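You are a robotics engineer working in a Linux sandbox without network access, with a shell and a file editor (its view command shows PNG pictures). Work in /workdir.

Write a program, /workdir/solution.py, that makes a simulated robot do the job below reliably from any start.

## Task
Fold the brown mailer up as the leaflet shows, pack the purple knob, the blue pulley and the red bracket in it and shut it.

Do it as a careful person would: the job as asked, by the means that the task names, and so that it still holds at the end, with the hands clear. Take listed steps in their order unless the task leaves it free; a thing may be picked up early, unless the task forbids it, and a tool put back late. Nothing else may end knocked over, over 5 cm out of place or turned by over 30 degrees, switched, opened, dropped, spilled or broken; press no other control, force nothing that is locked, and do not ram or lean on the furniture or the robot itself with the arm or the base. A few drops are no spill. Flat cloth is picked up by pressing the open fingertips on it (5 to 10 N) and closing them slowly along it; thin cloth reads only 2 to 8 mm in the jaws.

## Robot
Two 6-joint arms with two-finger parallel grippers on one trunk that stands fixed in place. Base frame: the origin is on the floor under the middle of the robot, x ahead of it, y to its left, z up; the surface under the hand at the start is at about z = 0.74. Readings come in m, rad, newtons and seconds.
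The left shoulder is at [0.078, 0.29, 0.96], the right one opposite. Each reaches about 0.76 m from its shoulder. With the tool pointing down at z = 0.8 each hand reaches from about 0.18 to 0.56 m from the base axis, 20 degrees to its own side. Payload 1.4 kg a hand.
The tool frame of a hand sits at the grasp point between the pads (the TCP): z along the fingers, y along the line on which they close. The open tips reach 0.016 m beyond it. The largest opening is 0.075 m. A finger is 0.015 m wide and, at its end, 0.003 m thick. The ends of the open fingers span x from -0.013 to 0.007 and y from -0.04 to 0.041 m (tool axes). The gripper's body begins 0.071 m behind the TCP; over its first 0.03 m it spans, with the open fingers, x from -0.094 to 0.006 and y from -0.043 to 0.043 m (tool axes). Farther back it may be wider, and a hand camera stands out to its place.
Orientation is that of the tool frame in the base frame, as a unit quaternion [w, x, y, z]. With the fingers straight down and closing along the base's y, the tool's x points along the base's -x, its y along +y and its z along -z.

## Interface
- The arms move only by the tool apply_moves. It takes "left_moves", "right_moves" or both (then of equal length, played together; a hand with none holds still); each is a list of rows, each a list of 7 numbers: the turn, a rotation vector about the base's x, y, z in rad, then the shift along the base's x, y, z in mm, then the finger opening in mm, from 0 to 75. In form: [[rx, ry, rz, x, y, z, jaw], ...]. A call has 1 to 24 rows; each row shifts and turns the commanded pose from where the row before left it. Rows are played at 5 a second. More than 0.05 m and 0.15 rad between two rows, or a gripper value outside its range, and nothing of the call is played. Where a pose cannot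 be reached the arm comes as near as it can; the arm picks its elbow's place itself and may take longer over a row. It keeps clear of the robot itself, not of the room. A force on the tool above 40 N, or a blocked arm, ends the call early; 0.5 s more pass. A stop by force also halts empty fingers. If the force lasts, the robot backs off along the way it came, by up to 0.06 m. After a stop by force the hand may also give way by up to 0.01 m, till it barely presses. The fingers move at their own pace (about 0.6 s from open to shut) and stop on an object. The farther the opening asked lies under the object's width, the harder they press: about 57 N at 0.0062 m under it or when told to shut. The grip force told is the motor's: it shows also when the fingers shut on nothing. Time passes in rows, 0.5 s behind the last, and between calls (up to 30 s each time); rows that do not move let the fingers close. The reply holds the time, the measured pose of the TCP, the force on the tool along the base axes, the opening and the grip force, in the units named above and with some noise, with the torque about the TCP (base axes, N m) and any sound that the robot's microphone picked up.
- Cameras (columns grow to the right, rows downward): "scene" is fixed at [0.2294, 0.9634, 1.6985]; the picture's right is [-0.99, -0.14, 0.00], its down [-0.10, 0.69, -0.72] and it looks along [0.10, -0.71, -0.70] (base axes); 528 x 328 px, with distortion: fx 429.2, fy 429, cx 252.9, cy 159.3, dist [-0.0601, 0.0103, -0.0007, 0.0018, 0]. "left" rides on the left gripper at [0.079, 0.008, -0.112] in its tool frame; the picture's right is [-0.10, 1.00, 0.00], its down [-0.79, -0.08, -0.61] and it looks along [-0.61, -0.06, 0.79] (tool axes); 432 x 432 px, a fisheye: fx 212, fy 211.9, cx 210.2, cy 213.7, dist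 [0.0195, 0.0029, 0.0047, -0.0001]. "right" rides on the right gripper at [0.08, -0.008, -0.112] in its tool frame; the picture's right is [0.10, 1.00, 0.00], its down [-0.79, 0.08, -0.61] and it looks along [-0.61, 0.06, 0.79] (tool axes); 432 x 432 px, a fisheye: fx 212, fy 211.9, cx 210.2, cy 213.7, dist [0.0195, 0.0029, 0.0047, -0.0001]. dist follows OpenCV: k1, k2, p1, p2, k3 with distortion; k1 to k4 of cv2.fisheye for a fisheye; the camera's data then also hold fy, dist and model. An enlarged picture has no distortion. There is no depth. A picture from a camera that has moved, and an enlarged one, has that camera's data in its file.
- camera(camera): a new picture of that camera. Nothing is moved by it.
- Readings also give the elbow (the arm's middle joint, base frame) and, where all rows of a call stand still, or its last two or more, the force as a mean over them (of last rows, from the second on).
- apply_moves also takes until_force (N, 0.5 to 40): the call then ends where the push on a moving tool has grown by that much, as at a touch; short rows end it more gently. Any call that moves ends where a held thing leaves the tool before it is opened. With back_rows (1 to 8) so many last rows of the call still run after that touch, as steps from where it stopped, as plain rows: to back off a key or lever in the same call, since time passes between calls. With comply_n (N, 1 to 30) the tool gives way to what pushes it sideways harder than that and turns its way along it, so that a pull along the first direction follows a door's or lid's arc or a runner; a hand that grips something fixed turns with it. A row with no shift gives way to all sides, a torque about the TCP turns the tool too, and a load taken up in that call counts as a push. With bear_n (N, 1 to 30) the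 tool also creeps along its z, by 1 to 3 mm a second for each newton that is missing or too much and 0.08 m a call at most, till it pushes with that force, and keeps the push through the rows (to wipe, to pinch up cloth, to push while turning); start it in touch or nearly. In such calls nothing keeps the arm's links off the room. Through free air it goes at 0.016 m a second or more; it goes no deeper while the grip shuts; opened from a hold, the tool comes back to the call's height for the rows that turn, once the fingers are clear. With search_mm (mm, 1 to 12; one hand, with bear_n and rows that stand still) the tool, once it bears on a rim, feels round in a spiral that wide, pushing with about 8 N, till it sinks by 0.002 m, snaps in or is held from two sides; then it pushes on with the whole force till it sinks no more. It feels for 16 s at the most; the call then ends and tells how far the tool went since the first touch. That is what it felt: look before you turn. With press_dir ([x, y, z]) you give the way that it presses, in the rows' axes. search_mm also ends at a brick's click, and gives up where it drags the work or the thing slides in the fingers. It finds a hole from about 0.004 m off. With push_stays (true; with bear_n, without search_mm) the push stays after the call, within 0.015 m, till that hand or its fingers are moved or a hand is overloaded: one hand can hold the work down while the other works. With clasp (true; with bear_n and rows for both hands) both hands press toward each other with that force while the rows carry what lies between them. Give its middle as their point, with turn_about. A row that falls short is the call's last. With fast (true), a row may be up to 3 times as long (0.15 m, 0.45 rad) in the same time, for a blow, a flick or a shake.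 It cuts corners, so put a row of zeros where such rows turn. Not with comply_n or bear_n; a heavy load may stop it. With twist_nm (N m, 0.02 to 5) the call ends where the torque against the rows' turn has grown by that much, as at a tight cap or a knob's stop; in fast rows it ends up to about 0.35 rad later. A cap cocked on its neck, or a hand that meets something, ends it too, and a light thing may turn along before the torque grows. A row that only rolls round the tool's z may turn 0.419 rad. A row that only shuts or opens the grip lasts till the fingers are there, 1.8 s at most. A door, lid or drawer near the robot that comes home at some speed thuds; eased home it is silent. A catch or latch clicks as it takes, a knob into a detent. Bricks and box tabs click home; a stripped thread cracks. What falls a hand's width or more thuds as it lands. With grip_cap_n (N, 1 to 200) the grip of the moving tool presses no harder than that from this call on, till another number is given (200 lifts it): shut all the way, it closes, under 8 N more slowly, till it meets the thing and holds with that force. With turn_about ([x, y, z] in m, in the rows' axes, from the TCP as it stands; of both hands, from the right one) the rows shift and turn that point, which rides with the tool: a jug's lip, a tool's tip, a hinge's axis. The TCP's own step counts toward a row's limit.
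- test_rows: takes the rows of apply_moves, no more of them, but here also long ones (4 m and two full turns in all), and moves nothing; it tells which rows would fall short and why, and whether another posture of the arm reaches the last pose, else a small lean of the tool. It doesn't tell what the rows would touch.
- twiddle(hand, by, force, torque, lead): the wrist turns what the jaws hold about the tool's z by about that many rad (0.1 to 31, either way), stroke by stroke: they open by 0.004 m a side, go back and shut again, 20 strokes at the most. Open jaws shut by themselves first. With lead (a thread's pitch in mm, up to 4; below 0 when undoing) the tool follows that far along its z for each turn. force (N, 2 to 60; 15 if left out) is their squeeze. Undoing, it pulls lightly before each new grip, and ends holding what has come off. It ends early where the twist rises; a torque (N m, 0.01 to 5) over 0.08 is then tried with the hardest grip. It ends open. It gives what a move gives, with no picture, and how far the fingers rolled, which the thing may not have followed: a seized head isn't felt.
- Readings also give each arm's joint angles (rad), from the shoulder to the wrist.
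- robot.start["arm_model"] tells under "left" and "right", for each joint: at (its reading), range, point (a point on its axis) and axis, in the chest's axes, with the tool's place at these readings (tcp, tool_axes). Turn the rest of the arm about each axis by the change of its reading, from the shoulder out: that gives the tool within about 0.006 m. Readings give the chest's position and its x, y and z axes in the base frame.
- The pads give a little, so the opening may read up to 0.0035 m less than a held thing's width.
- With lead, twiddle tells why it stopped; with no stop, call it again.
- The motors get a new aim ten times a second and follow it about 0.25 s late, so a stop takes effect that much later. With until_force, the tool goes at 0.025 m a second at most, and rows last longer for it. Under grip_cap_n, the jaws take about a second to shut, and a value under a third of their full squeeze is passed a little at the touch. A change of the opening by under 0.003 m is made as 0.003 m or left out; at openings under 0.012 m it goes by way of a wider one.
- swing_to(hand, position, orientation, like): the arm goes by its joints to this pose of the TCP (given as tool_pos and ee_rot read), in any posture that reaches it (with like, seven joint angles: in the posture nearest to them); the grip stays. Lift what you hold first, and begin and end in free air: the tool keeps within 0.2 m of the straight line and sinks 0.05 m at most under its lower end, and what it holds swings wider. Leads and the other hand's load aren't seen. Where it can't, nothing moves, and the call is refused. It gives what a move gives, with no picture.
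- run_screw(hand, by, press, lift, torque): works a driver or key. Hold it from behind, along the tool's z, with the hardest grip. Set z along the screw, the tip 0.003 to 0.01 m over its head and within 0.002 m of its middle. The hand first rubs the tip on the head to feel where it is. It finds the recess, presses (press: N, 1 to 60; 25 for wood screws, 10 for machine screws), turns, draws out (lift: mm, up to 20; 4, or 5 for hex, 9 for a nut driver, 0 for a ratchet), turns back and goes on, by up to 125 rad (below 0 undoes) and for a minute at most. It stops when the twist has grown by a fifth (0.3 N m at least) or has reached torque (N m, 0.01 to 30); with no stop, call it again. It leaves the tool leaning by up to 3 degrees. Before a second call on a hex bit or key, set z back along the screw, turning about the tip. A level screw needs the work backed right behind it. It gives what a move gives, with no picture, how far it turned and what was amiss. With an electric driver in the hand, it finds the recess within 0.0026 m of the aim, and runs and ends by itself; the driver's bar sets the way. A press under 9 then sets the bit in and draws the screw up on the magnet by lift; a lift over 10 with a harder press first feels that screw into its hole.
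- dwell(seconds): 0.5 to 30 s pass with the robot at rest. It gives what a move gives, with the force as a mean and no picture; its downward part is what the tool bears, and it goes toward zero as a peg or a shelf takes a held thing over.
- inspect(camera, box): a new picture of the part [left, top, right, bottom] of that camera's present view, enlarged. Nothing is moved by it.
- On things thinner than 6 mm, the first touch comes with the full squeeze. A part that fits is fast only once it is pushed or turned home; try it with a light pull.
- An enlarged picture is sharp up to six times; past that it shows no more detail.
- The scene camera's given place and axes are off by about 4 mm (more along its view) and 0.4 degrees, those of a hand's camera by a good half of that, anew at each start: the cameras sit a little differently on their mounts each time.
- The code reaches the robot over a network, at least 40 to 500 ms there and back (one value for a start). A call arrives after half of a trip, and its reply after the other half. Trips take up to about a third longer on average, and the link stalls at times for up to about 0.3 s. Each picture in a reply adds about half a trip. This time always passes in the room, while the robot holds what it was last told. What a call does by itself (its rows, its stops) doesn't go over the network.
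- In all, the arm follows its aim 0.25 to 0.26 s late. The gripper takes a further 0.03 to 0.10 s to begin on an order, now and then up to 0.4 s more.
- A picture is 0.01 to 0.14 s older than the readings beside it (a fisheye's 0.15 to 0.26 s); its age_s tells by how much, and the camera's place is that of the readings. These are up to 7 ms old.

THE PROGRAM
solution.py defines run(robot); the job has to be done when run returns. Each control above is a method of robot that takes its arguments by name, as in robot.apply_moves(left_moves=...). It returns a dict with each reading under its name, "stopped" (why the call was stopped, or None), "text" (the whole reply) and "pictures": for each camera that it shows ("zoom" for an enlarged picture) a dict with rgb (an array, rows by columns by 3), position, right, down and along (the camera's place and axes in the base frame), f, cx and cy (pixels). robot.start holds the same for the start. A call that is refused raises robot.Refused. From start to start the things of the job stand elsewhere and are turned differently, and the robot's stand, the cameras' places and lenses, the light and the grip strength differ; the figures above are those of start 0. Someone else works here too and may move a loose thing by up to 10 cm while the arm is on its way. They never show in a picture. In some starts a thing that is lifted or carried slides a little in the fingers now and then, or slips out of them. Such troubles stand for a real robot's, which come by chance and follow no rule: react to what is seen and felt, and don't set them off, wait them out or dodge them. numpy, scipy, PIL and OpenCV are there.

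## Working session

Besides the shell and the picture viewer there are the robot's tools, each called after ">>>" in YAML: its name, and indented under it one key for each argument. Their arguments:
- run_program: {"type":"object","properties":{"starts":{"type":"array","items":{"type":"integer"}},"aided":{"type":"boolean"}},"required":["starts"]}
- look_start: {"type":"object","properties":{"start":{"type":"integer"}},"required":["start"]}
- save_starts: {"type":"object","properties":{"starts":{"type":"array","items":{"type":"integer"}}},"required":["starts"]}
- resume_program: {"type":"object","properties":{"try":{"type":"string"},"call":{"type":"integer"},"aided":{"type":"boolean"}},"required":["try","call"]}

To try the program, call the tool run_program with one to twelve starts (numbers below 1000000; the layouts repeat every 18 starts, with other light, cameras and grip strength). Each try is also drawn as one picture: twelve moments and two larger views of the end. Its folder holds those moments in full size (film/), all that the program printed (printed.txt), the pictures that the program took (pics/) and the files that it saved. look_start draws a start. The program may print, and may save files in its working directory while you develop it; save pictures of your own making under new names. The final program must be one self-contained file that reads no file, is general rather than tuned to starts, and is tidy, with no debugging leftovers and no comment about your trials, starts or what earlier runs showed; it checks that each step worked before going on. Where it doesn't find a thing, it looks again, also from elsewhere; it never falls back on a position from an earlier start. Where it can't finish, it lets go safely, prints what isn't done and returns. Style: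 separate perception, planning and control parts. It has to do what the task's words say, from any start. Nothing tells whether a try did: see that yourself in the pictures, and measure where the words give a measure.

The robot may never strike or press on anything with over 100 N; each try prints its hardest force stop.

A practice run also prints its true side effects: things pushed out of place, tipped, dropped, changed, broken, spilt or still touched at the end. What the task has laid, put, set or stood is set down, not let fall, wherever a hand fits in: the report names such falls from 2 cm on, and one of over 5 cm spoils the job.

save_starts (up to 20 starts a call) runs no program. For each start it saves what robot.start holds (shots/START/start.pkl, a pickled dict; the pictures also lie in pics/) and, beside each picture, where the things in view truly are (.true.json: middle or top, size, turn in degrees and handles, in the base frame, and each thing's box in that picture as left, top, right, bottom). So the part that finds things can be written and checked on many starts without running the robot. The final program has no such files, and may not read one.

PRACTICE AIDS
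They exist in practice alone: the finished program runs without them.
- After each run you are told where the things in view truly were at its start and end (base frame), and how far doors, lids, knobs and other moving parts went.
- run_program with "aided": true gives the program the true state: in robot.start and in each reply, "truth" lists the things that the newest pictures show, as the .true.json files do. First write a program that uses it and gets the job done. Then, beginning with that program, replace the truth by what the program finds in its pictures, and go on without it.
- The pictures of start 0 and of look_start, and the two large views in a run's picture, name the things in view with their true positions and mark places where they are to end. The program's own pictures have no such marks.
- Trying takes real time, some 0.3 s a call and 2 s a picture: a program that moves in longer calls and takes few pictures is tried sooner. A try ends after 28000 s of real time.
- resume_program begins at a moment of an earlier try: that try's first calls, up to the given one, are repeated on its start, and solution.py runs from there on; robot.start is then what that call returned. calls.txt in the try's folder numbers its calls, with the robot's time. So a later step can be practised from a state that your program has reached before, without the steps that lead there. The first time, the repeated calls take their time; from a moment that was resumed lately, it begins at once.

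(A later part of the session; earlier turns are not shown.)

```bash
cd /workdir && cat src/5_*.py src/6_*.py
```

```text
# ======================================================================================
# Planning
# ======================================================================================

PAD_MIDDLE = np.array([-1.5, 0, TIP])


def attitude(yaw, lean_u=0, lean_v=0):
    """The tool pointing down with the blade's back at this yaw, its body then leaned toward u and v."""
    return rotation(np.radians([-lean_v, lean_u, 0])) @ rot_z(yaw) @ TOOL_DOWN


def square_attitude(yaw, lean_u=0, lean_v=0):
    """Like attitude, but at a yaw of 90 the pads stay parallel to the creases that run along v."""
    return rot_y(lean_u) @ rot_x(-lean_v) @ rot_z(yaw) @ TOOL_DOWN


def tip_pose(point, turn, jaw=0, finger=0):
    """The tool with one fingertip (0: the middle of both) over a point, its lowest corner at the point's height."""
    tip = PAD_MIDDLE + [0, finger * jaw / 2, 0]
    sides = (tip[1], tip[1] + 2.5 * finger) if finger else (-jaw / 2 - 2.5, jaw / 2 + 2.5)
    place = point - turn @ tip
    place[2] = point[2] - min((turn @ [x, y, TIP])[2] for x in (-7, 4) for y in sides)
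    return make_pose(turn, place)


def behind(panel, folds, spot, turn, jaw=0, finger=0, gap=0):
    """The tool whose finger touches a panel's outer face, with the fingertip over a spot of the panel."""
    frame = panel_pose(panel, folds)
    tool = make_pose(turn, transform(frame, [*spot, 0]) - turn @ (PAD_MIDDLE + [0, finger * jaw / 2, 0]))
    points = transform(inverse(frame) @ tool, finger_points(jaw, finger))
    depth = points[in_polygon(points, PANELS[panel].outline), 2].max()
    return shift(*(-(depth + gap) * frame[:3, 2])) @ tool


def tilt(angle):
    """The box frame with its front raised about the back crease."""
    return turn_about((BACK_U, 0, CARD / 2), (0, 1, 0), angle)


def viewing(camera, target):
    """The tool whose camera stands at one point and sees another, clear of its own fingers."""
    line = np.subtract(target, camera)
    lean = np.degrees(np.arctan2(np.hypot(line[0], line[1]), -line[2])) - 8
    turn = rot_z(np.degrees(np.arctan2(line[1], line[0]))) @ attitude(0, -lean)
    return make_pose(turn, camera - turn @ [79, 0, -112])


class Reach:
    """Makes aims for one hand from poses in a frame, as the left hand sees it."""

    def __init__(self, hand, frame):
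        self.mirror = np.eye(4) if hand.side > 0 else MIRROR
        self.frame = frame @ self.mirror

    def vector(self, vector):
        return self.frame[:3, :3] @ np.asarray(vector, float)

    def local(self, pose):
        return inverse(self.frame) @ pose @ self.mirror

    def pose(self, tool, jaw=0, push=NO_PUSH, step=14):
        return Aim(self.frame @ tool @ self.mirror, jaw, self.vector(push), step)

    def tip(self, point, turn, jaw=0, finger=0, push=NO_PUSH, step=30):
        return self.pose(tip_pose(point, turn, jaw, finger), jaw, push, step)

    def beside(self, aim, offset, step=30):
        return Aim(shift(*self.vector(offset)) @ aim.pose, aim.jaw, step=step)


class WingGrip:
    """The poses of a hand that pinches the lid's wing and so steers the lid and the back wall.

    The pads turn on the card as the wall comes up: 'twist' is the tool's turn about them.
    """

    PAD = np.array([-3, 0, 5.0])

    def __init__(self, hand):
        self.hand = hand
        self.along, self.aside = 182.0, 0.0

    def tool(self, back, wing, twist, lid=0):
        turn = rot_x(-90) @ rot_y(twist) @ TOOL_DOWN
        grip = make_pose(turn, [self.along, 120, CARD / 2] - turn @ self.PAD)
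        return shift(y=self.aside) @ panel_pose("wing", {"back": back, "lid": lid, "wing": wing}) @ grip

    def aim(self, frame, back, wing, twist, lid=0, push=NO_PUSH, jaw=0, step=14):
        return Reach(self.hand, frame).pose(self.tool(back, wing, twist, lid), jaw, push, step)

    def pry(self, frame, v, z, push=NO_PUSH, step=30):
        """The outer finger's pad at the flat wing's edge."""
        return Reach(self.hand, frame).tip((197, v, z), attitude(0, -18, 8), 46, 1, push, step)

    def fork(self, frame, v, z, step=8):
        """The open jaws round the wing's raised edge."""
        turn = self.tool(0, 35, self.first_twist(frame))[:3, :3]
        return Reach(self.hand, frame).pose(make_pose(turn, [185, v, z] - turn @ (PAD_MIDDLE + [0, 15, 0])), 30, step=step)

    def raising(self, frame, back):
        """The aim while the back wall comes up for the first time."""
        wing = np.interp(back, [20, 45, 60, 75, 98], [35, 30, 25, 18, 10])
        twist = np.interp(back, [20, 45, 60, 75, 98], [-14, -5, 10, 18, 22]) + self.first_twist(frame) + 14
        return self.aim(frame, back, wing, twist)

    def first_twist(self, frame):
        """The wrist cannot point the fingers back at the robot."""
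        return -14 + np.clip(self.hand.side * heading(frame) + 5, -20, 0)

    def refit(self, frame, back, wing, twist):
        """Takes over where the pads truly sit, given the pose that the hand was sent to."""
        true = transform(Reach(self.hand, frame).local(self.hand.tool()), self.PAD)
        planned = transform(self.tool(back, wing, twist), self.PAD)
        radii = [np.hypot(point[0] - BACK_U, point[2] - CARD / 2) for point in (true, planned)]
        self.along += np.clip(radii[0] - radii[1], -6, 6)
        self.aside += np.clip(true[1] - planned[1], -12, 12)


class FrontGrip:
    """The poses of a hand that pinches the front wall."""

    def __init__(self, hand, v):
        self.hand = hand
        turn = rot_y(-90) @ square_attitude(-90, 0, 22)
        self.grip = make_pose(turn, [-92, v, CARD / 2] - turn @ PAD_MIDDLE)

    def aim(self, frame, front, push=NO_PUSH, jaw=0, step=14):
        return Reach(self.hand, frame).pose(panel_pose("front", {"front": front}) @ self.grip, jaw, push, step)

    def refit(self, frame):
        """Takes over where the pads truly sit; returns the wall's angle, which is that of the pads."""
        tool = Reach(self.hand, frame).local(self.hand.tool())
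        front = np.degrees(np.arctan2(tool[0, 1], tool[2, 1]))
        self.grip = inverse(panel_pose("front", {"front": front})) @ tool
        return front


def curl_pose(outer, top, inner, lean_v, jaw=0, gap=None):
    """The tool whose inner finger leads the inner wall round, and its opening.

    With a gap, the jaws open until the other finger stands that far off the outer wall.
    """
    folds = {"outer": outer, "top": top, "inner": inner}
    turn = attitude(0, np.interp(outer + top, [60, 135], [-12, -24]), lean_v)
    for _ in range(1 if gap is None else 4):
        tool = behind("inner", folds, (-22, INNER_V + 42), turn, jaw, -1)
        if gap is not None:
            points = transform(tool, finger_points(jaw, 1))
            low = points[points[:, 2] < max(60, points[:, 2].min() + 1)]
            jaw = float(np.clip(jaw + (99.7 + gap - low[:, 1].min()) / cosd(lean_v), 0, 74))
    return tool, jaw


def cage_pose(back, lid, tuck, lean_u, depth, jaw=None):
    """The tool with one fingertip on the tuck flap, so far from its crease, and the other finger on the lid."""
    folds = {"back": back, "lid": lid, "tuck": tuck}
    turn = square_attitude(-90, lean_u, 26)
    across = turn[:, 1] * np.sign(turn[0, 1])
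    fingertip = transform(panel_pose("tuck", folds), [TUCK_U + depth, -10, 0])
    if jaw is None:
        frame = panel_pose("lid", folds)
        to_corner = transform(frame, [240, -10, 0]) - fingertip
        jaw = float(np.clip(max(to_corner @ frame[:3, 2] / (across @ frame[:3, 2]), to_corner @ across), 8, 74))
    return make_pose(turn, fingertip + across * jaw / 2 - turn @ PAD_MIDDLE), jaw


def pressing(hand, frame, u, v, turn):
    """The aims above a spot of the mailer, on it and pressing it; the attitude is in base axes."""
    reach = Reach(hand, shift(*transform(Reach(hand, frame).frame, (u, v, 0))))
    return [reach.tip((0, 0, 30), turn), reach.tip((0, 0, CARD), turn, step=10), reach.tip((0, 0, CARD), turn, push=down(19))]


def pressing_lid(hand, frame):
    return pressing(hand, frame, 165, 10, attitude(0, -18, 22))


def pressing_floor(hand, frame):
    """The way of holding the floor down that fits where the mailer lies close to the trunk."""
    return pressing(hand, frame, max(-30, 255 - frame[0, 3]), 0, attitude(-90, -5, 35))


@dataclass(frozen=True)
class Grasp:
    """How a hand stands on a part: its yaw in base axes and its lean toward its camera."""
    hand: Hand
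    yaw: float
    lean: float

    def aim(self, place, height, jaw=0, push=NO_PUSH, step=30):
        turn = rot_z(self.yaw) @ attitude(0, -self.lean)
        return Aim(tip_pose(np.r_[place[:2], TABLE + height], turn), jaw, np.array(push), step)

    def way_from(self, start, place, height, jaw=0, step=30):
        """The aims that lead over a place, turning the way round that the wrist can go."""
        halfway = replace(self, yaw=(heading(start.pose) + self.yaw) / 2)
        return [halfway.aim((transform(start.pose, PAD_MIDDLE) + np.r_[place[:2], 0]) / 2, height, jaw, step=step),
                self.aim(place, height, jaw, step=step)]


class Room:
    """What the arms keep clear of: the trunk, all that is not bare mat, loose parts and the open box."""

    TRUNK_FRONT, TRUNK_TOP = 160, 850
    BOX_BLOCKS = (((0, 0, 0), (66, 102, 62)), ((72, 0, 0), (24, 138, 235)))
    PACKING_LEAN, OPENING, HOVER = 28, 64, 105

    def __init__(self, mat, parts=(), box=None):
        self.mat, self.parts, self.box = mat, list(parts), box

    def clearance(self, points):
        height, on_mat = points[:, 2] - TABLE, self.mat.depth(points)
        gaps = [np.maximum(on_mat, height - np.clip(70 - 0.8 * on_mat, 70, 150)),
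                np.linalg.norm(np.maximum(points[:, ::2] - [self.TRUNK_FRONT, self.TRUNK_TOP], 0), axis=1) - 30]
        gaps += [np.maximum(np.linalg.norm(points[:, :2] - part[:2, 3], axis=1) - PART_RADIUS, height - PART_HEIGHT)
                 for part in self.parts]
        if self.box is not None:
            local = transform(inverse(self.box), points)
            gaps += [(np.abs(local - middle) - half).max(1) for middle, half in self.BOX_BLOCKS]
        return np.min(gaps, 0)

    def margin(self, hand, aims):
        """The least room in mm that the arm has at these aims; a degree to a joint's limit counts as 3 mm."""
        joints, margins = np.radians([20, 20, 90, 40, 90, 0]), []
        low, high = hand.kinematics.limits.T
        for aim in aims:
            joints, miss, lean = hand.arm.solve(aim.pose, joints)
            spare = np.degrees(np.minimum(joints - low, high - joints) - Arm.LIMIT_MARGIN).min()
            axes = hand.kinematics.chain(joints)[1]
            margins += [3 * (spare - lean) - 20 * miss, self.clearance(transform(aim.pose, hand_points(aim.jaw))).min(),
                        self.clearance(np.linspace(axes[2], axes[3], 6)).min() - 35]
        return min(margins)

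    def best_grasp(self, hand, place, yaws, leans=(28, 14, 38, 0)):
        """The grasp nearest to the one that packing needs that has room enough, and its margin."""
        def awkwardness(grasp):
            return 0.3 * abs(grasp.lean - self.PACKING_LEAN) + 0.04 * abs(grasp.yaw)

        best, best_margin, best_merit = None, 0, -np.inf
        for grasp in sorted((Grasp(hand, yaw, lean) for yaw in yaws for lean in leans), key=awkwardness):
            if 16 - awkwardness(grasp) <= best_merit:
                break
            aims = [grasp.aim(place, height, self.OPENING) for height in (2, self.HOVER)]
            if self.box is not None:
                aims += [aims[1].towards(beside_box(hand, self.box), share) for share in (0.3, 0.6)]
            margin = self.margin(hand, aims)
            if min(margin, 16) - awkwardness(grasp) > best_merit:
                best, best_margin, best_merit = grasp, margin, min(margin, 16) - awkwardness(grasp)
        return best, best_margin

    def carrying_height(self, start, end):
        way = np.c_[np.linspace(start[:2], end[:2], 12), np.full(12, TABLE + 40)]
        return 40 if self.mat.depth(way).min() > 35 else 100


def beside_box(hand, frame, jaw=0):
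    return Reach(hand, frame).tip((-25, 245, Room.HOVER), attitude(0, -Room.PACKING_LEAN), jaw)


ANY_YAW = range(-100, 101, 20)


def grip_yaws(part, pose):
    if part.grip_yaws is None:
        return ANY_YAW
    return [(heading(pose) + yaw + 180) % 360 - 180 for yaw in part.grip_yaws]


class Layout:
    """Which hand leads, where the mailer lies for each side and for packing, and where the parts can wait."""

    FOLDING_X, PACKING_X = 395, 372
    FLAPS = prism([(u, side * v) for u, v in ((-120, 152), (-58, 222), (58, 222), (120, 152)) for side in (1, -1)], 0, 0)
    HAND_ROOM = prism(itertools.product((-130, 120), (0, 275)), 0, 0)

    def __init__(self, hands, mat, start):
        self.hands, self.mat, self.blank = hands, mat, TableMap()
        for polygon in OUTLINE.polygons(Box(start)):
            self.blank.mark_hull(polygon)
        self.leader, self.follower = max(itertools.permutations(hands), key=lambda pair: self.lead_margin(*pair, start))
        self.first, self.second = (self.folding_place(hand) for hand in (self.leader, self.follower))
        self.packing = on_table(self.PACKING_X, np.clip((self.first + self.second)[1, 3] / 2, -50, 50))
        self.busy = TableMap()
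        for before, after in ((start, self.first), (self.first, self.second), (self.second, self.packing)):
            for share in np.linspace(0.1, 1, 10):
                self.busy.mark_hull(transform(blend(before, after, share), self.FLAPS))
        for hand, place in ((self.leader, self.first), (self.follower, self.second)):
            self.busy.mark_hull(transform(Reach(hand, place).frame, self.HAND_ROOM))
        points = np.vstack([transform(aim.pose, hand_points(aim.jaw)) for aim in self.wing_aims(self.leader, start)])
        self.busy.mark_hull(points[points[:, 2] < TABLE + PART_HEIGHT + 10])

    @staticmethod
    def wing_aims(hand, start):
        grip = WingGrip(hand)
        return [grip.pry(start, 146, 0), grip.fork(start, 150, 30), grip.fork(start, 142, 6), grip.raising(start, 0),
                grip.raising(start, 70)]

    def lead_margin(self, hand, helper, start):
        room = Room(self.mat)
        return min(room.margin(hand, self.wing_aims(hand, start)),
                   room.margin(helper, pressing_lid(helper, start)[:1] + pressing_floor(helper, start)[:2]) + 10)

    def folding_place(self, hand):
        """Near the robot's middle, with bare mat under both flaps and under the hand that folds one."""
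        needed = np.array([(u, hand.side * v) for u in range(-90, 91, 15) for v in range(-240, 351, 10)])

        def cost(y):
            return np.mean(self.mat.depth(needed + (self.FOLDING_X, y)) < 5) + (y / 1000) ** 2

        return on_table(self.FOLDING_X, min(range(-120, 121, 5), key=cost))

    def hand_for(self, pose):
        return self.hands[int(pose[1, 3] < self.packing[1, 3])]

    def in_the_way(self, part, pose):
        later = Room(self.mat, box=self.packing)
        return (self.busy.depth(pose[:3, 3]) > -PART_RADIUS
                or later.best_grasp(self.hand_for(pose), pose[:3, 3], grip_yaws(part, pose))[1] < 0)

    def waiting_place(self, grasp, origin, others):
        """A free place near by, out of the way, where the part can be taken again; and how to set it down there."""
        hand, spots = grasp.hand, TableMap.CELLS[::2, ::2].reshape(-1, 2)
        reach = np.linalg.norm(spots - hand.kinematics.points[0, :2], axis=1)
        spots = spots[(reach < 590) & (spots[:, 0] > 210) & (hand.side * (spots[:, 1] - self.packing[1, 3]) > 170)]
        free = np.min([self.mat.depth(spots), -self.busy.depth(spots), -self.blank.depth(spots)]
                      + [np.linalg.norm(spots - other[:2, 3], axis=1) - 45 for other in others], 0) - PART_RADIUS
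        merits = np.minimum(free, 15) - np.linalg.norm(spots - origin[:2], axis=1) / 40
        later, options = Room(self.mat, others, self.packing), []
        for index in np.argsort(-merits)[:40]:
            setting, margin = later.best_grasp(hand, spots[index], ANY_YAW, (grasp.lean,))
            options.append((min(margin, free[index]), spots[index], setting))
            if options[-1][0] > 10:
                break
        return max(options, key=lambda option: option[0])[1:]


# ======================================================================================
# The bench: looking and moving with a belief of where things are
# ======================================================================================

LOOKOUT = viewing((-110, 260, 260), (20, 0, 80))
ONE_CARD = (1.3, 4.0)
DOUBLE_WALL = (6.5, 10.5)


class Bench:
    """The robot at its work, and what it believes of the mailer and the parts."""

    def __init__(self, robot):
        self.driver = Driver(robot)
        self.hands = self.driver.hands
        self.box = Box(on_table(325, 50))
        self.parts = {}
        self.mat = TableMap()
        self.unsure = set()

    def other(self, hand):
        return self.hands[hand.side > 0]

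    def reach(self, hand):
        return Reach(hand, self.box.pose)

    def move(self, aims, wait=0, pose=None, **folds):
        """Moves the hands; the mailer is expected to take this pose and these folds."""
        self.unsure.update(folds)
        self.driver.move(aims, wait)
        self.expect(pose, **folds)

    def expect(self, pose=None, **folds):
        self.box = Box(self.box.pose if pose is None else pose, {**self.box.folds, **folds})
        self.unsure.update(folds)

    def confirm_hold(self, hand, thing, widths, lifted=0):
        if not widths[0] < hand.width < widths[1]:
            raise Setback(f"the {hand.name} hand missed the {thing}: it closed to {hand.width:.1f} mm")
        hand.hold = Hold(thing, hand.width, hand.tool()[2, 3] - lifted)

    def release(self, hand, jaw=30, distance=60):
        hand.hold = None
        opened = hand.aim.eased().but(jaw=jaw)
        self.move({hand: [hand.aim.eased(), opened, opened, opened.backed_off(distance)]})

    def withdraw(self):
        """Lowers what the hands hold to the table, lets go and draws both hands back."""
        lowered = {hand: Aim(shift(z=min(0, hand.hold.height - hand.aim.pose[2, 3])) @ hand.aim.pose, step=10)
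                   if hand.hold else hand.aim.eased() for hand in self.hands}
        opened = {hand: aim.but(jaw=np.clip(hand.width + 12, 30, 75)) for hand, aim in lowered.items()}
        for hand in self.hands:
            hand.hold = None
        self.move({hand: [lowered[hand], opened[hand], opened[hand], opened[hand].backed_off(70)] for hand in self.hands})

    def look(self, hands, spread=ON_TABLE):
        """Takes pictures from where these hands are and fits the mailer to them."""
        pictures = [self.driver.picture(hand) for hand in hands]
        guess = self.box.placed(laid_flat(self.box.pose)) if spread == ON_TABLE else self.box
        fold_spreads = {crease: 12 if crease in self.unsure else 3 for crease in guess.folds}
        sighting = refit_box(pictures, guess, spread, fold_spreads)
        if not convincing(sighting):
            raise Setback("the mailer is not to be made out")
        self.box, self.unsure = sighting.box, set()
        if spread == ON_TABLE:
            self.box = self.box.placed(laid_flat(self.box.pose))
        return pictures

    def look_out(self, hands, spread=ON_TABLE):
        """Looks at the mailer from above its sides."""
        self.move({hand: [Reach(hand, laid_flat(self.box.pose)).pose(LOOKOUT, hand.aim.jaw, step=40)] for hand in hands}, wait=1)
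        return self.look(hands, spread)


class Survey:
    """Finds the flat mailer and the parts, and calibrates both arms on the mailer's outline."""

    # The TCP's place over the mailer and the tool's attitude.
    VIEWS = (((20, 120, 120), (-10, 0, 25)), ((10, 135, 110), (-90, -10, 0)), ((30, 135, 130), (-60, -8, 44)),
             ((20, 110, 130), (-30, 8, 0)), ((50, 130, 135), (0, -25, 6)), ((20, 170, 160), (80, 0, 45)))
    FIRST_REACHES = (28, 24, 20, 16, 11, 7, 5, 3, 3)

    def __init__(self, bench):
        self.bench = bench
        self.pictures = []

    def calibrate(self):
        bench, driver = self.bench, self.bench.driver
        self.find_blank()
        x, y = bench.box.pose[:2, 3]
        centre = on_table(max(330, x + 30), np.clip(y, -60, 100))
        for hand in bench.hands:
            hand.arm.sightings.clear()
        self.pictures, misses = [], {}
        bench.move({hand: [Reach(hand, centre).pose(make_pose(TOOL_DOWN, (0, 170, 210)), 75, step=40)] for hand in bench.hands})
        for place, angles in self.VIEWS:
            bench.move({hand: [Reach(hand, centre).pose(make_pose(attitude(*angles), place), 75, step=40)] for hand in bench.hands},
                       wait=2)
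            for hand in bench.hands:
                picture = driver.picture(hand)
                seen = self.sight_blank(picture, (60, 60, 16))
                if seen:
                    picture.pose = bench.box.pose @ inverse(seen.pose) @ picture.pose
                    misses[hand] = hand.learn(picture.pose)
                    self.pictures.append(picture)
        for hand in bench.hands:
            if len(misses.get(hand, [])) > 4 and misses[hand].max() > 6:
                misses[hand] = hand.arm.forget_worst()
            if len(misses.get(hand, [])) < 4 or misses[hand].max() > 6:
                raise Setback("the pictures of the flat mailer disagree")
        for picture in self.pictures:
            bench.mat.mark_bare_mat(picture)
        for polygon in OUTLINE.polygons(bench.box):
            bench.mat.mark_hull(polygon, grow=1)

    def sight_blank(self, picture, spans):
        """The flat mailer where a hand's picture shows it, or None."""
        for searched in (False, True):
            guess = search_box([picture], self.bench.box, spans, (30, 30, 16)) if searched else self.bench.box
            sighting = fit_box([picture], guess, UNCALIBRATED, reaches=self.FIRST_REACHES)
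            if sighting.hits >= 75 and sighting.agreement >= 0.72:
                return sighting.box
        return None

    def find_blank(self):
        """The scene camera places the mailer best, where a hand's camera bears it out."""
        bench, spans = self.bench, (150, 300, 48)
        bench.box = Box(on_table(325, 50))
        scene = bench.driver.scene_picture()
        from_scene = fit_box([scene], search_box([scene], bench.box, spans, (30, 30, 16)), reaches=(12, 8, 5, 3, 3))
        from_hand = next(filter(None, (self.sight_blank(bench.driver.picture(hand), spans) for hand in bench.hands)), None)
        if convincing(from_scene) and (not from_hand or np.linalg.norm((from_hand.pose - from_scene.box.pose)[:3, 3]) < 70):
            bench.box = Box(laid_flat(from_scene.box.pose))
        elif from_hand:
            bench.box = Box(laid_flat(from_hand.pose))
        else:
            raise Setback("the flat mailer is not in sight")

    def find_parts(self):
        for part in PARTS:
            pose, overlap = find_part(self.pictures, part)
            self.bench.parts[part.name] = pose if overlap > 0.55 else self.search_part(part)
            self.bench.mat.mark_hull(transform(self.bench.parts[part.name], part.hull), grow=2)

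    def search_part(self, part):
        """Looks over the table from one place after another."""
        bench = self.bench
        for x, y, yaw in ((330, 230, 0), (330, 330, 40), (300, 200, -50), (260, 330, 70)):
            bench.move({hand: [Reach(hand, on_table(0, 0)).pose(make_pose(attitude(yaw), (x, y, 250)), 75, step=40)]
                        for hand in bench.hands})
            pose, overlap = find_part([bench.driver.picture(hand) for hand in bench.hands], part)
            if overlap > 0.55:
                return pose
        raise Setback(f"the {part.name} is not in sight")
```

```bash
cd /workdir && sed -n 1,260p src/7_*.py
```

```text
# ======================================================================================
# The steps of the job
# ======================================================================================


class LongWalls:
    """One hand steers the lid by a wing; the other holds the floor, creases the back wall and takes the front wall."""

    LIFT = 120

    def __init__(self, bench, hand, place):
        self.bench, self.hand, self.helper, self.place = bench, hand, bench.other(hand), place
        self.grip = WingGrip(hand)

    def steer(self, back, wing=0, lid=0, twist=30, frame=None, **options):
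        return self.grip.aim(self.bench.box.pose if frame is None else frame, back, wing, twist, lid, **options)

    def take_wing(self):
        self.grip = WingGrip(self.hand)
        if self.bench.box["back"] < 25:
            self.pry_wing()
        else:
            self.pinch_raised_wing()
        self.bench.confirm_hold(self.hand, "wing", ONE_CARD)

    def pry_wing(self):
        """Pries the flat wing up by its edge, slips a finger under it and pinches it."""
        bench, hand, helper, grip = self.bench, self.hand, self.helper, self.grip
        before = bench.box.pose
        bench.move({hand: [grip.pry(before, 150, 110, step=40)],
                    helper: [bench.reach(helper).beside(pressing_lid(helper, before)[0], (-15, 50, 80), 40)]}, wait=1)
        bench.look(bench.hands)
        frame = bench.box.pose
        if np.linalg.norm((frame - before)[:3, 3]) > 25:
            raise Setback("the mailer has been moved")

        def edge(*spot, **options):
            return grip.pry(frame, *spot, **options)

        bench.move({hand: [edge(145, 15), edge(145, 0, step=8), edge(145, 0, down(5))], helper: pressing_lid(helper, frame)}, back=0)
        seat = [edge(138, 0, (0, -3, -5)), edge(135, 0, (0, -6, -5)), edge(135, 0, (0, -8, -4)), edge(135, 0, (0, -8, -3))]
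        arc = [edge(WING_V - 1 + 49 * cosd(angle), 49 * sind(angle), (0, -8, 0), 4) for angle in (4, 10, 20, 31, 42)]
        bench.move({hand: seat + arc + [edge(128, 33), edge(146, 30)]}, **hand.own_folds(wing=17))
        pinch = grip.raising(frame, 0)
        bench.move({hand: [grip.fork(frame, 150, 30, 30), grip.fork(frame, 142, 6), grip.fork(frame, 120, 7),
                           pinch.but(jaw=8, step=5), pinch]}, wait=3, **hand.own_folds(wing=35))

    def pinch_raised_wing(self):
        bench, hand, box = self.bench, self.hand, self.bench.box
        astride = self.steer(box["back"], box[hand.own("wing")], box["lid"], np.interp(box["back"], [25, 75], [0, 30]), jaw=44)
        off = astride.backed_off(55)
        bench.move({hand: [bench.reach(hand).beside(off, (-30, 20, 50)), off, astride, astride.but(jaw=10), astride.but(jaw=0)]}, wait=3)

    def bring_to_place(self):
        """Raises the lid clear of what stands behind it and slides the mailer to where both hands reach it well."""
        bench, hand, helper = self.bench, self.hand, self.helper
        self.take_wing()
        start, on_floor = bench.box.pose, pressing_floor(helper, bench.box.pose)
        bench.move({helper: [helper.aim.eased(), bench.reach(helper).beside(helper.aim, (0, 0, 25))] + on_floor})
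        backs = [back for back in (20, 33, 46, 59) if back > bench.box["back"]] + [72]
        bench.move({hand: [self.grip.raising(start, back) for back in backs]}, wait=6, back=72, **hand.own_folds(wing=19))
        bench.move({hand: [self.grip.raising(start, 48)]}, back=48)
        bench.move({helper: [on_floor[1], bench.reach(helper).beside(on_floor[1], (10, 50, 110))]})
        way = [shift(z=3) @ blend(start, self.place, share) for share in (0.25, 0.5, 0.75, 1)]
        bench.move({hand: [self.grip.raising(frame, back) for frame, back in zip(way, (49, 51, 53, 55))]
                    + [self.steer(55, 18, twist=15, frame=self.place)],
                    helper: [Reach(helper, self.place).pose(LOOKOUT, step=40)]}, wait=1, pose=self.place, back=55)
        bench.look([helper], SLIGHTLY_RAISED)
        bench.expect(laid_flat(bench.box.pose))
        self.grip.refit(bench.box.pose, 55, 18, 15)

    def crease_back(self):
        """Card springs back by almost half, so the wall is folded right over and pressed."""
        bench, hand, helper = self.bench, self.hand, self.helper
        reach = bench.reach(helper)
        turn = attitude(-30, -22, 25)
        on_floor = pressing(helper, bench.box.pose, -30, 0, turn)
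        bench.move({helper: [reach.tip((-50, 40, 100), turn)] + on_floor})
        bench.move({hand: [self.steer(75, 12, twist=25), self.steer(94, 4, push=down(3))]}, back=94, **hand.own_folds(wing=4))
        bench.move({hand: [self.steer(96, 4, push=down(6))],
                    helper: [on_floor[1], reach.tip((-42, 0, 22), turn), reach.tip((-70, 40, 60), turn),
                             reach.tip((-100, 190, 120), attitude(-40, -15, 30))]})
        turn = attitude(-55, 0, 22)
        bench.move({hand: [self.steer(back, 0, lid, push=down(6)) for back, lid in ((110, -2), (124, -4), (138, -6))],
                    helper: [reach.tip((-40, 240, 120), turn), reach.tip((45, 220, 90), turn)]},
                   back=133, **hand.own_folds(wing=0))

        def on_wall(back, force, gap=0):
            spot = transform(panel_pose("back", {"back": back}), [BACK_U + 49, 30, -gap]) + [4 * sind(back), 0, 0]
            return reach.tip(spot, turn, push=force * np.array([-sind(back + 6), 0, cosd(back + 6)]), step=30 if gap else 8)

        bench.move({helper: [reach.tip((42, 130, 70), turn), on_wall(135, 0, 16), on_wall(136, 3)]})
        for back, force in ((141, 7), (145, 11), (149, 15), (153, 19)):
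            bench.move({helper: [on_wall(back, force)], hand: [self.steer(back, -2, -6, push=(0.35 * force, 0, -4))]},
                       wait=6, back=back - 6)
        bench.driver.dwell(8)
        bench.move({hand: [self.steer(142, 0, -6, push=down(5))],
                    helper: [on_wall(146, 0), on_wall(140, 0, 25), reach.tip((36, 130, 70), turn), reach.tip((30, 230, 100), turn)]},
                   back=136)
        bench.move({hand: [self.steer(125, 0, -4, push=down(4)), self.steer(105, 0, -3, push=down(2)), self.steer(90, 2, -1)],
                    helper: [reach.tip((-60, 250, 160), turn)]}, back=90)
        bench.look_out([helper])
        self.grip.refit(bench.box.pose, 90, 2, 30)

    def fold_front(self):
        """The flat front wall can only be taken in the air; both hands fold it up as they set the mailer down."""
        bench, hand, helper = self.bench, self.hand, self.helper
        if not hand.hold:
            self.take_wing()
        start = bench.box.pose
        air = shift(-10, 15 * hand.side, self.LIFT) @ self.place @ make_pose(rot_z(18 * hand.side))
        bench.move({hand: [self.steer(78, 5, frame=shift(z=20) @ start), self.steer(69, 7, frame=shift(z=50) @ start),
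                           self.steer(60, 8, frame=air, step=20)],
                    helper: [Reach(helper, air).pose(viewing((-170, 270, 150), (0, 0, 40)), 46, step=40)]},
                   wait=2, pose=shift(z=-12) @ air @ tilt(10), back=70)
        bench.look([helper], IN_THE_AIR)
        level = self.fork_front()
        grip = FrontGrip(helper, 56)
        offset, steering, folding = inverse(air) @ level, [], []
        for share in np.linspace(0, 1, 15)[1:]:
            frame = blend(air, shift(z=self.LIFT) @ self.place, ramp(share, 0.3, 0.9))
            frame = shift(z=-self.LIFT * ramp(share, 0.3, 1)) @ frame
            steering.append(self.steer(60 + 24 * share, 8 - 5 * share, frame=frame, step=40))
            frame = frame @ blend(offset, np.eye(4), min(1, 1.5 * share)) @ tilt(26 * (1 - share))
            folding.append(grip.aim(frame, np.interp(share, [0, 0.3, 0.8], [14, 50, 90]), step=40))
        bench.move({hand: steering, helper: folding}, pose=self.place, back=84, front=90)
        bench.move({helper: [folding[-1].but(push=down(8))]})
        bench.release(hand)

    def fork_front(self):
        """Takes the front wall between the open jaws; returns the mailer's frame without its tilt."""
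        bench, helper = self.bench, self.helper
        turn = square_attitude(-90, -50, 22)

        def frames():
            level = bench.box.pose @ tilt(-np.degrees(np.arcsin(-bench.box.pose[2, 0])))
            return level, transform(inverse(level) @ bench.box.panel("front"), [-120, 56 * helper.side, CARD / 2])

        def fork(ahead, up, step=30):
            level, edge = frames()
            return Reach(helper, level).pose(make_pose(turn, [edge[0] + ahead, 56, edge[2] + up] - turn @ PAD_MIDDLE), 46, step=step)

        bench.move({helper: [fork(-45, 60), fork(-25, 25)]})
        bench.look([helper], IN_THE_AIR)
        level, seated = frames()[0], fork(28, 0, 10)
        pinch = FrontGrip(helper, 56).aim(level @ tilt(26), 14)
        bench.move({helper: [fork(-16, 2), seated]})
        bench.move({helper: [seated.towards(pinch, 0.7).but(jaw=40), pinch.but(jaw=12), pinch]},
                   wait=3, pose=level @ tilt(26), back=84, front=14)
        bench.confirm_hold(helper, "front wall", ONE_CARD, self.LIFT)
        return level


class SideWall:
    """One hand folds in the ears of its side, rolls the side flap over them and locks its tabs in the floor."""

    # An ear's angle, and the tool's attitude at that angle.
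    EAR_ATTITUDES = {"front_ear": ((-15, 0, -2, 16), (55, 0, -17, 18), (152, 0, -22, 21)),
                     "back_ear": ((-15, 68, -3, 44), (152, 68, -33, 43))}

    def __init__(self, bench, hand):
        self.bench, self.hand, self.helper = bench, hand, bench.other(hand)

    def walls(self):
        return {crease: self.bench.box[crease] for crease in ("front", "back", "lid")}

    def fold_ear(self, ear, approach, retreat):
        bench, hand, reach = self.bench, self.hand, self.bench.reach(self.hand)
        keys = np.array(self.EAR_ATTITUDES[ear], float)
        spot = (np.sign(PANELS[ear].outline[0, 0]) * (BACK_U + 30), WALL_V + 42)

        def push(angle, force=1.5):
            folds = {**self.walls(), ear: angle}
            tool = behind(ear, folds, spot, attitude(*(np.interp(angle, keys[:, 0], keys[:, k]) for k in (1, 2, 3))))
            return reach.pose(tool, push=force * panel_pose(ear, folds)[:3, 2])

        first, last = push(-19, 0), push(95, 0)
        bench.move({hand: [reach.beside(first, offset) for offset in approach] + [first]})
        bench.move({hand: [push(angle) for angle in (0, 20, 40, 60, 80, 100, 118, 135, 152)]}, wait=8, **hand.own_folds(**{ear: 152}))
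        bench.move({hand: [push(125, 0), last, reach.beside(last, retreat)]}, **hand.own_folds(**{ear: 85}))

    def fold_ears(self):
        self.fold_ear("front_ear", [(0, 30, 90), (0, 10, 55)], (0, 20, 45))
        self.fold_ear("back_ear", [(-60, 45, 25), (0, 40, 5)], (-5, 50, 25))

    def low(self, v, z, step=30):
        return self.bench.reach(self.hand).tip((-32, v, z), attitude(0, -10, np.interp(v, [205, 240], [46, 34])), step=step)

    def curl(self, outer, top=0, inner=0, lean=None, jaw=0, gap=None, force=0, step=12):
        lean = np.interp(outer, [30, 60, 90], [50, 45, 30]) if lean is None else lean
        tool, jaw = curl_pose(outer, top, inner, lean, jaw, gap)
        normal = panel_pose("inner", {"outer": outer, "top": top, "inner": inner})[:3, 2]
        return self.bench.reach(self.hand).pose(tool, jaw, force * normal, step)

    def get_under_flap(self, lifting, lifted):
        """By these aims the helper lifts the flap's edge off the table; then it lowers the flap onto the finger."""
        bench, hand, helper = self.bench, self.hand, self.helper
        resting, before = helper.aim, bench.box
        under, curls = self.low(205, 5, 10), [self.curl(outer) for outer in (16, 21, 26, 30)]
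        bench.move({hand: [self.low(215, 100), self.low(245, 45), self.low(238, 5)], helper: lifting}, pose=lifted.pose, **lifted.folds)
        bench.move({hand: [under]})
        bench.move({hand: curls, helper: lifting[-2::-1] + [resting]}, pose=before.pose, **{**before.folds, hand.own("outer"): 28})

    def nudge_back(self):
        """The ears and the lifting have drawn the back wall open; a push on the wing sets it upright again."""
        bench, hand, reach = self.bench, self.hand, self.bench.reach(self.hand)
        lid = bench.box["lid"]

        def push(back, lid_angle, force=0):
            return reach.pose(behind("wing", {"back": back, "lid": lid_angle}, (185, 112), attitude(0, 0, 50)), push=(-force, 0, 0))

        first, last = push(min(bench.box["back"], 78) - 10, lid), push(82, 2)
        bench.move({hand: [reach.tip((10, 200, 110), attitude(0, 0, 50)), reach.beside(first, (0, 55, 0)), first]})
        bench.move({hand: [push(82, lid, 1), push(90, lid, 1.5), push(93, 3, 1.5), push(93, 6, 1.5)]}, wait=3, back=92, lid=6)
        bench.move({hand: [push(90, 4), last, reach.beside(last, (0, 60, 0))]}, back=86, lid=2)

    def roll(self):
        bench, hand, reach = self.bench, self.hand, self.bench.reach(self.hand)
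        bench.move({hand: [self.curl(outer, force=1) for outer in (40, 52, 64, 77, 90)]}, **hand.own_folds(outer=90))
        bench.move({hand: [self.curl(90, 20, lean=28, force=2.5), self.curl(90, 45, lean=25, jaw=25, force=3),
                           self.curl(90, 68, lean=23, jaw=50, gap=20, force=3), self.curl(90, 90, lean=20, jaw=60, gap=10, force=3)]},
                   **hand.own_folds(top=90))
        bench.move({hand: [self.curl(90, 90, inner, lean, jaw, gap, force, 5) for inner, lean, jaw, gap, force
                           in ((15, 15, 60, 3, 3), (32, 9, 50, 0, 3), (47, 3, 40, 0, 2), (62, 0, 30, 0, 1))]},
                   **hand.own_folds(inner=60))

        def astride(v, z, jaw, push=NO_PUSH, step=30):
            return reach.tip((-22, v, z), attitude(0, -24), jaw, push=push, step=step)

        bench.move({hand: [astride(82.7, 22, 34), astride(82.7, 3, 34, step=6), astride(82.7, 3, 34, down(6))]}, wait=1)
        bench.move({hand: [astride(82.7, 5, 34), astride(87.7, 5, 20), astride(WALL_V, 5, 0)]}, wait=4,
                   **hand.own_folds(top=75, inner=105, front_ear=90, back_ear=90))
        width = hand.width
        bench.move({hand: [astride(WALL_V, 5, 30), astride(WALL_V, 5, 30), reach.beside(astride(WALL_V, 5, 30), (-6, 0, 68))]})
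        if not DOUBLE_WALL[0] < width < DOUBLE_WALL[1]:
            raise Setback(f"the {hand.name} inner wall did not go down: the jaws closed to {width:.1f} mm")

    def lock(self):
        """Presses on the wall's top till both tabs click into their slots."""
        bench, hand, reach = self.bench, self.hand, self.bench.reach(self.hand)
        turn, clicks = attitude(-65, -18, 8), bench.driver.clicks
        for u in (-5, -30, 12):
            above = reach.tip((u - 5, 93, 82), turn)
            bench.move({hand: [above, reach.tip((u, 93, 62), turn, step=6), reach.tip((u, 93, 61), turn, push=down(19))]}, wait=5)
            bench.move({hand: [reach.tip((u, 93, 62), turn), above]})
            if bench.driver.clicks >= clicks + 2:
                bench.expect(**hand.own_folds(outer=90, top=83, inner=97))
                return
        raise Setback(f"the tabs of the {hand.name} wall did not click")

    def fold_first(self):
        """The helper holds the front wall."""
        bench, hand, helper = self.bench, self.hand, self.helper
        bench.look_out([hand])
        if not helper.hold:
            take_front_wall(bench, helper, 56)
        grip = FrontGrip(helper, 56)
        bench.expect(front=grip.refit(bench.box.pose))
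        pose = bench.box.pose
        bench.move({helper: [grip.aim(pose, 88), grip.aim(pose, 88, down(12))]}, front=88)
```

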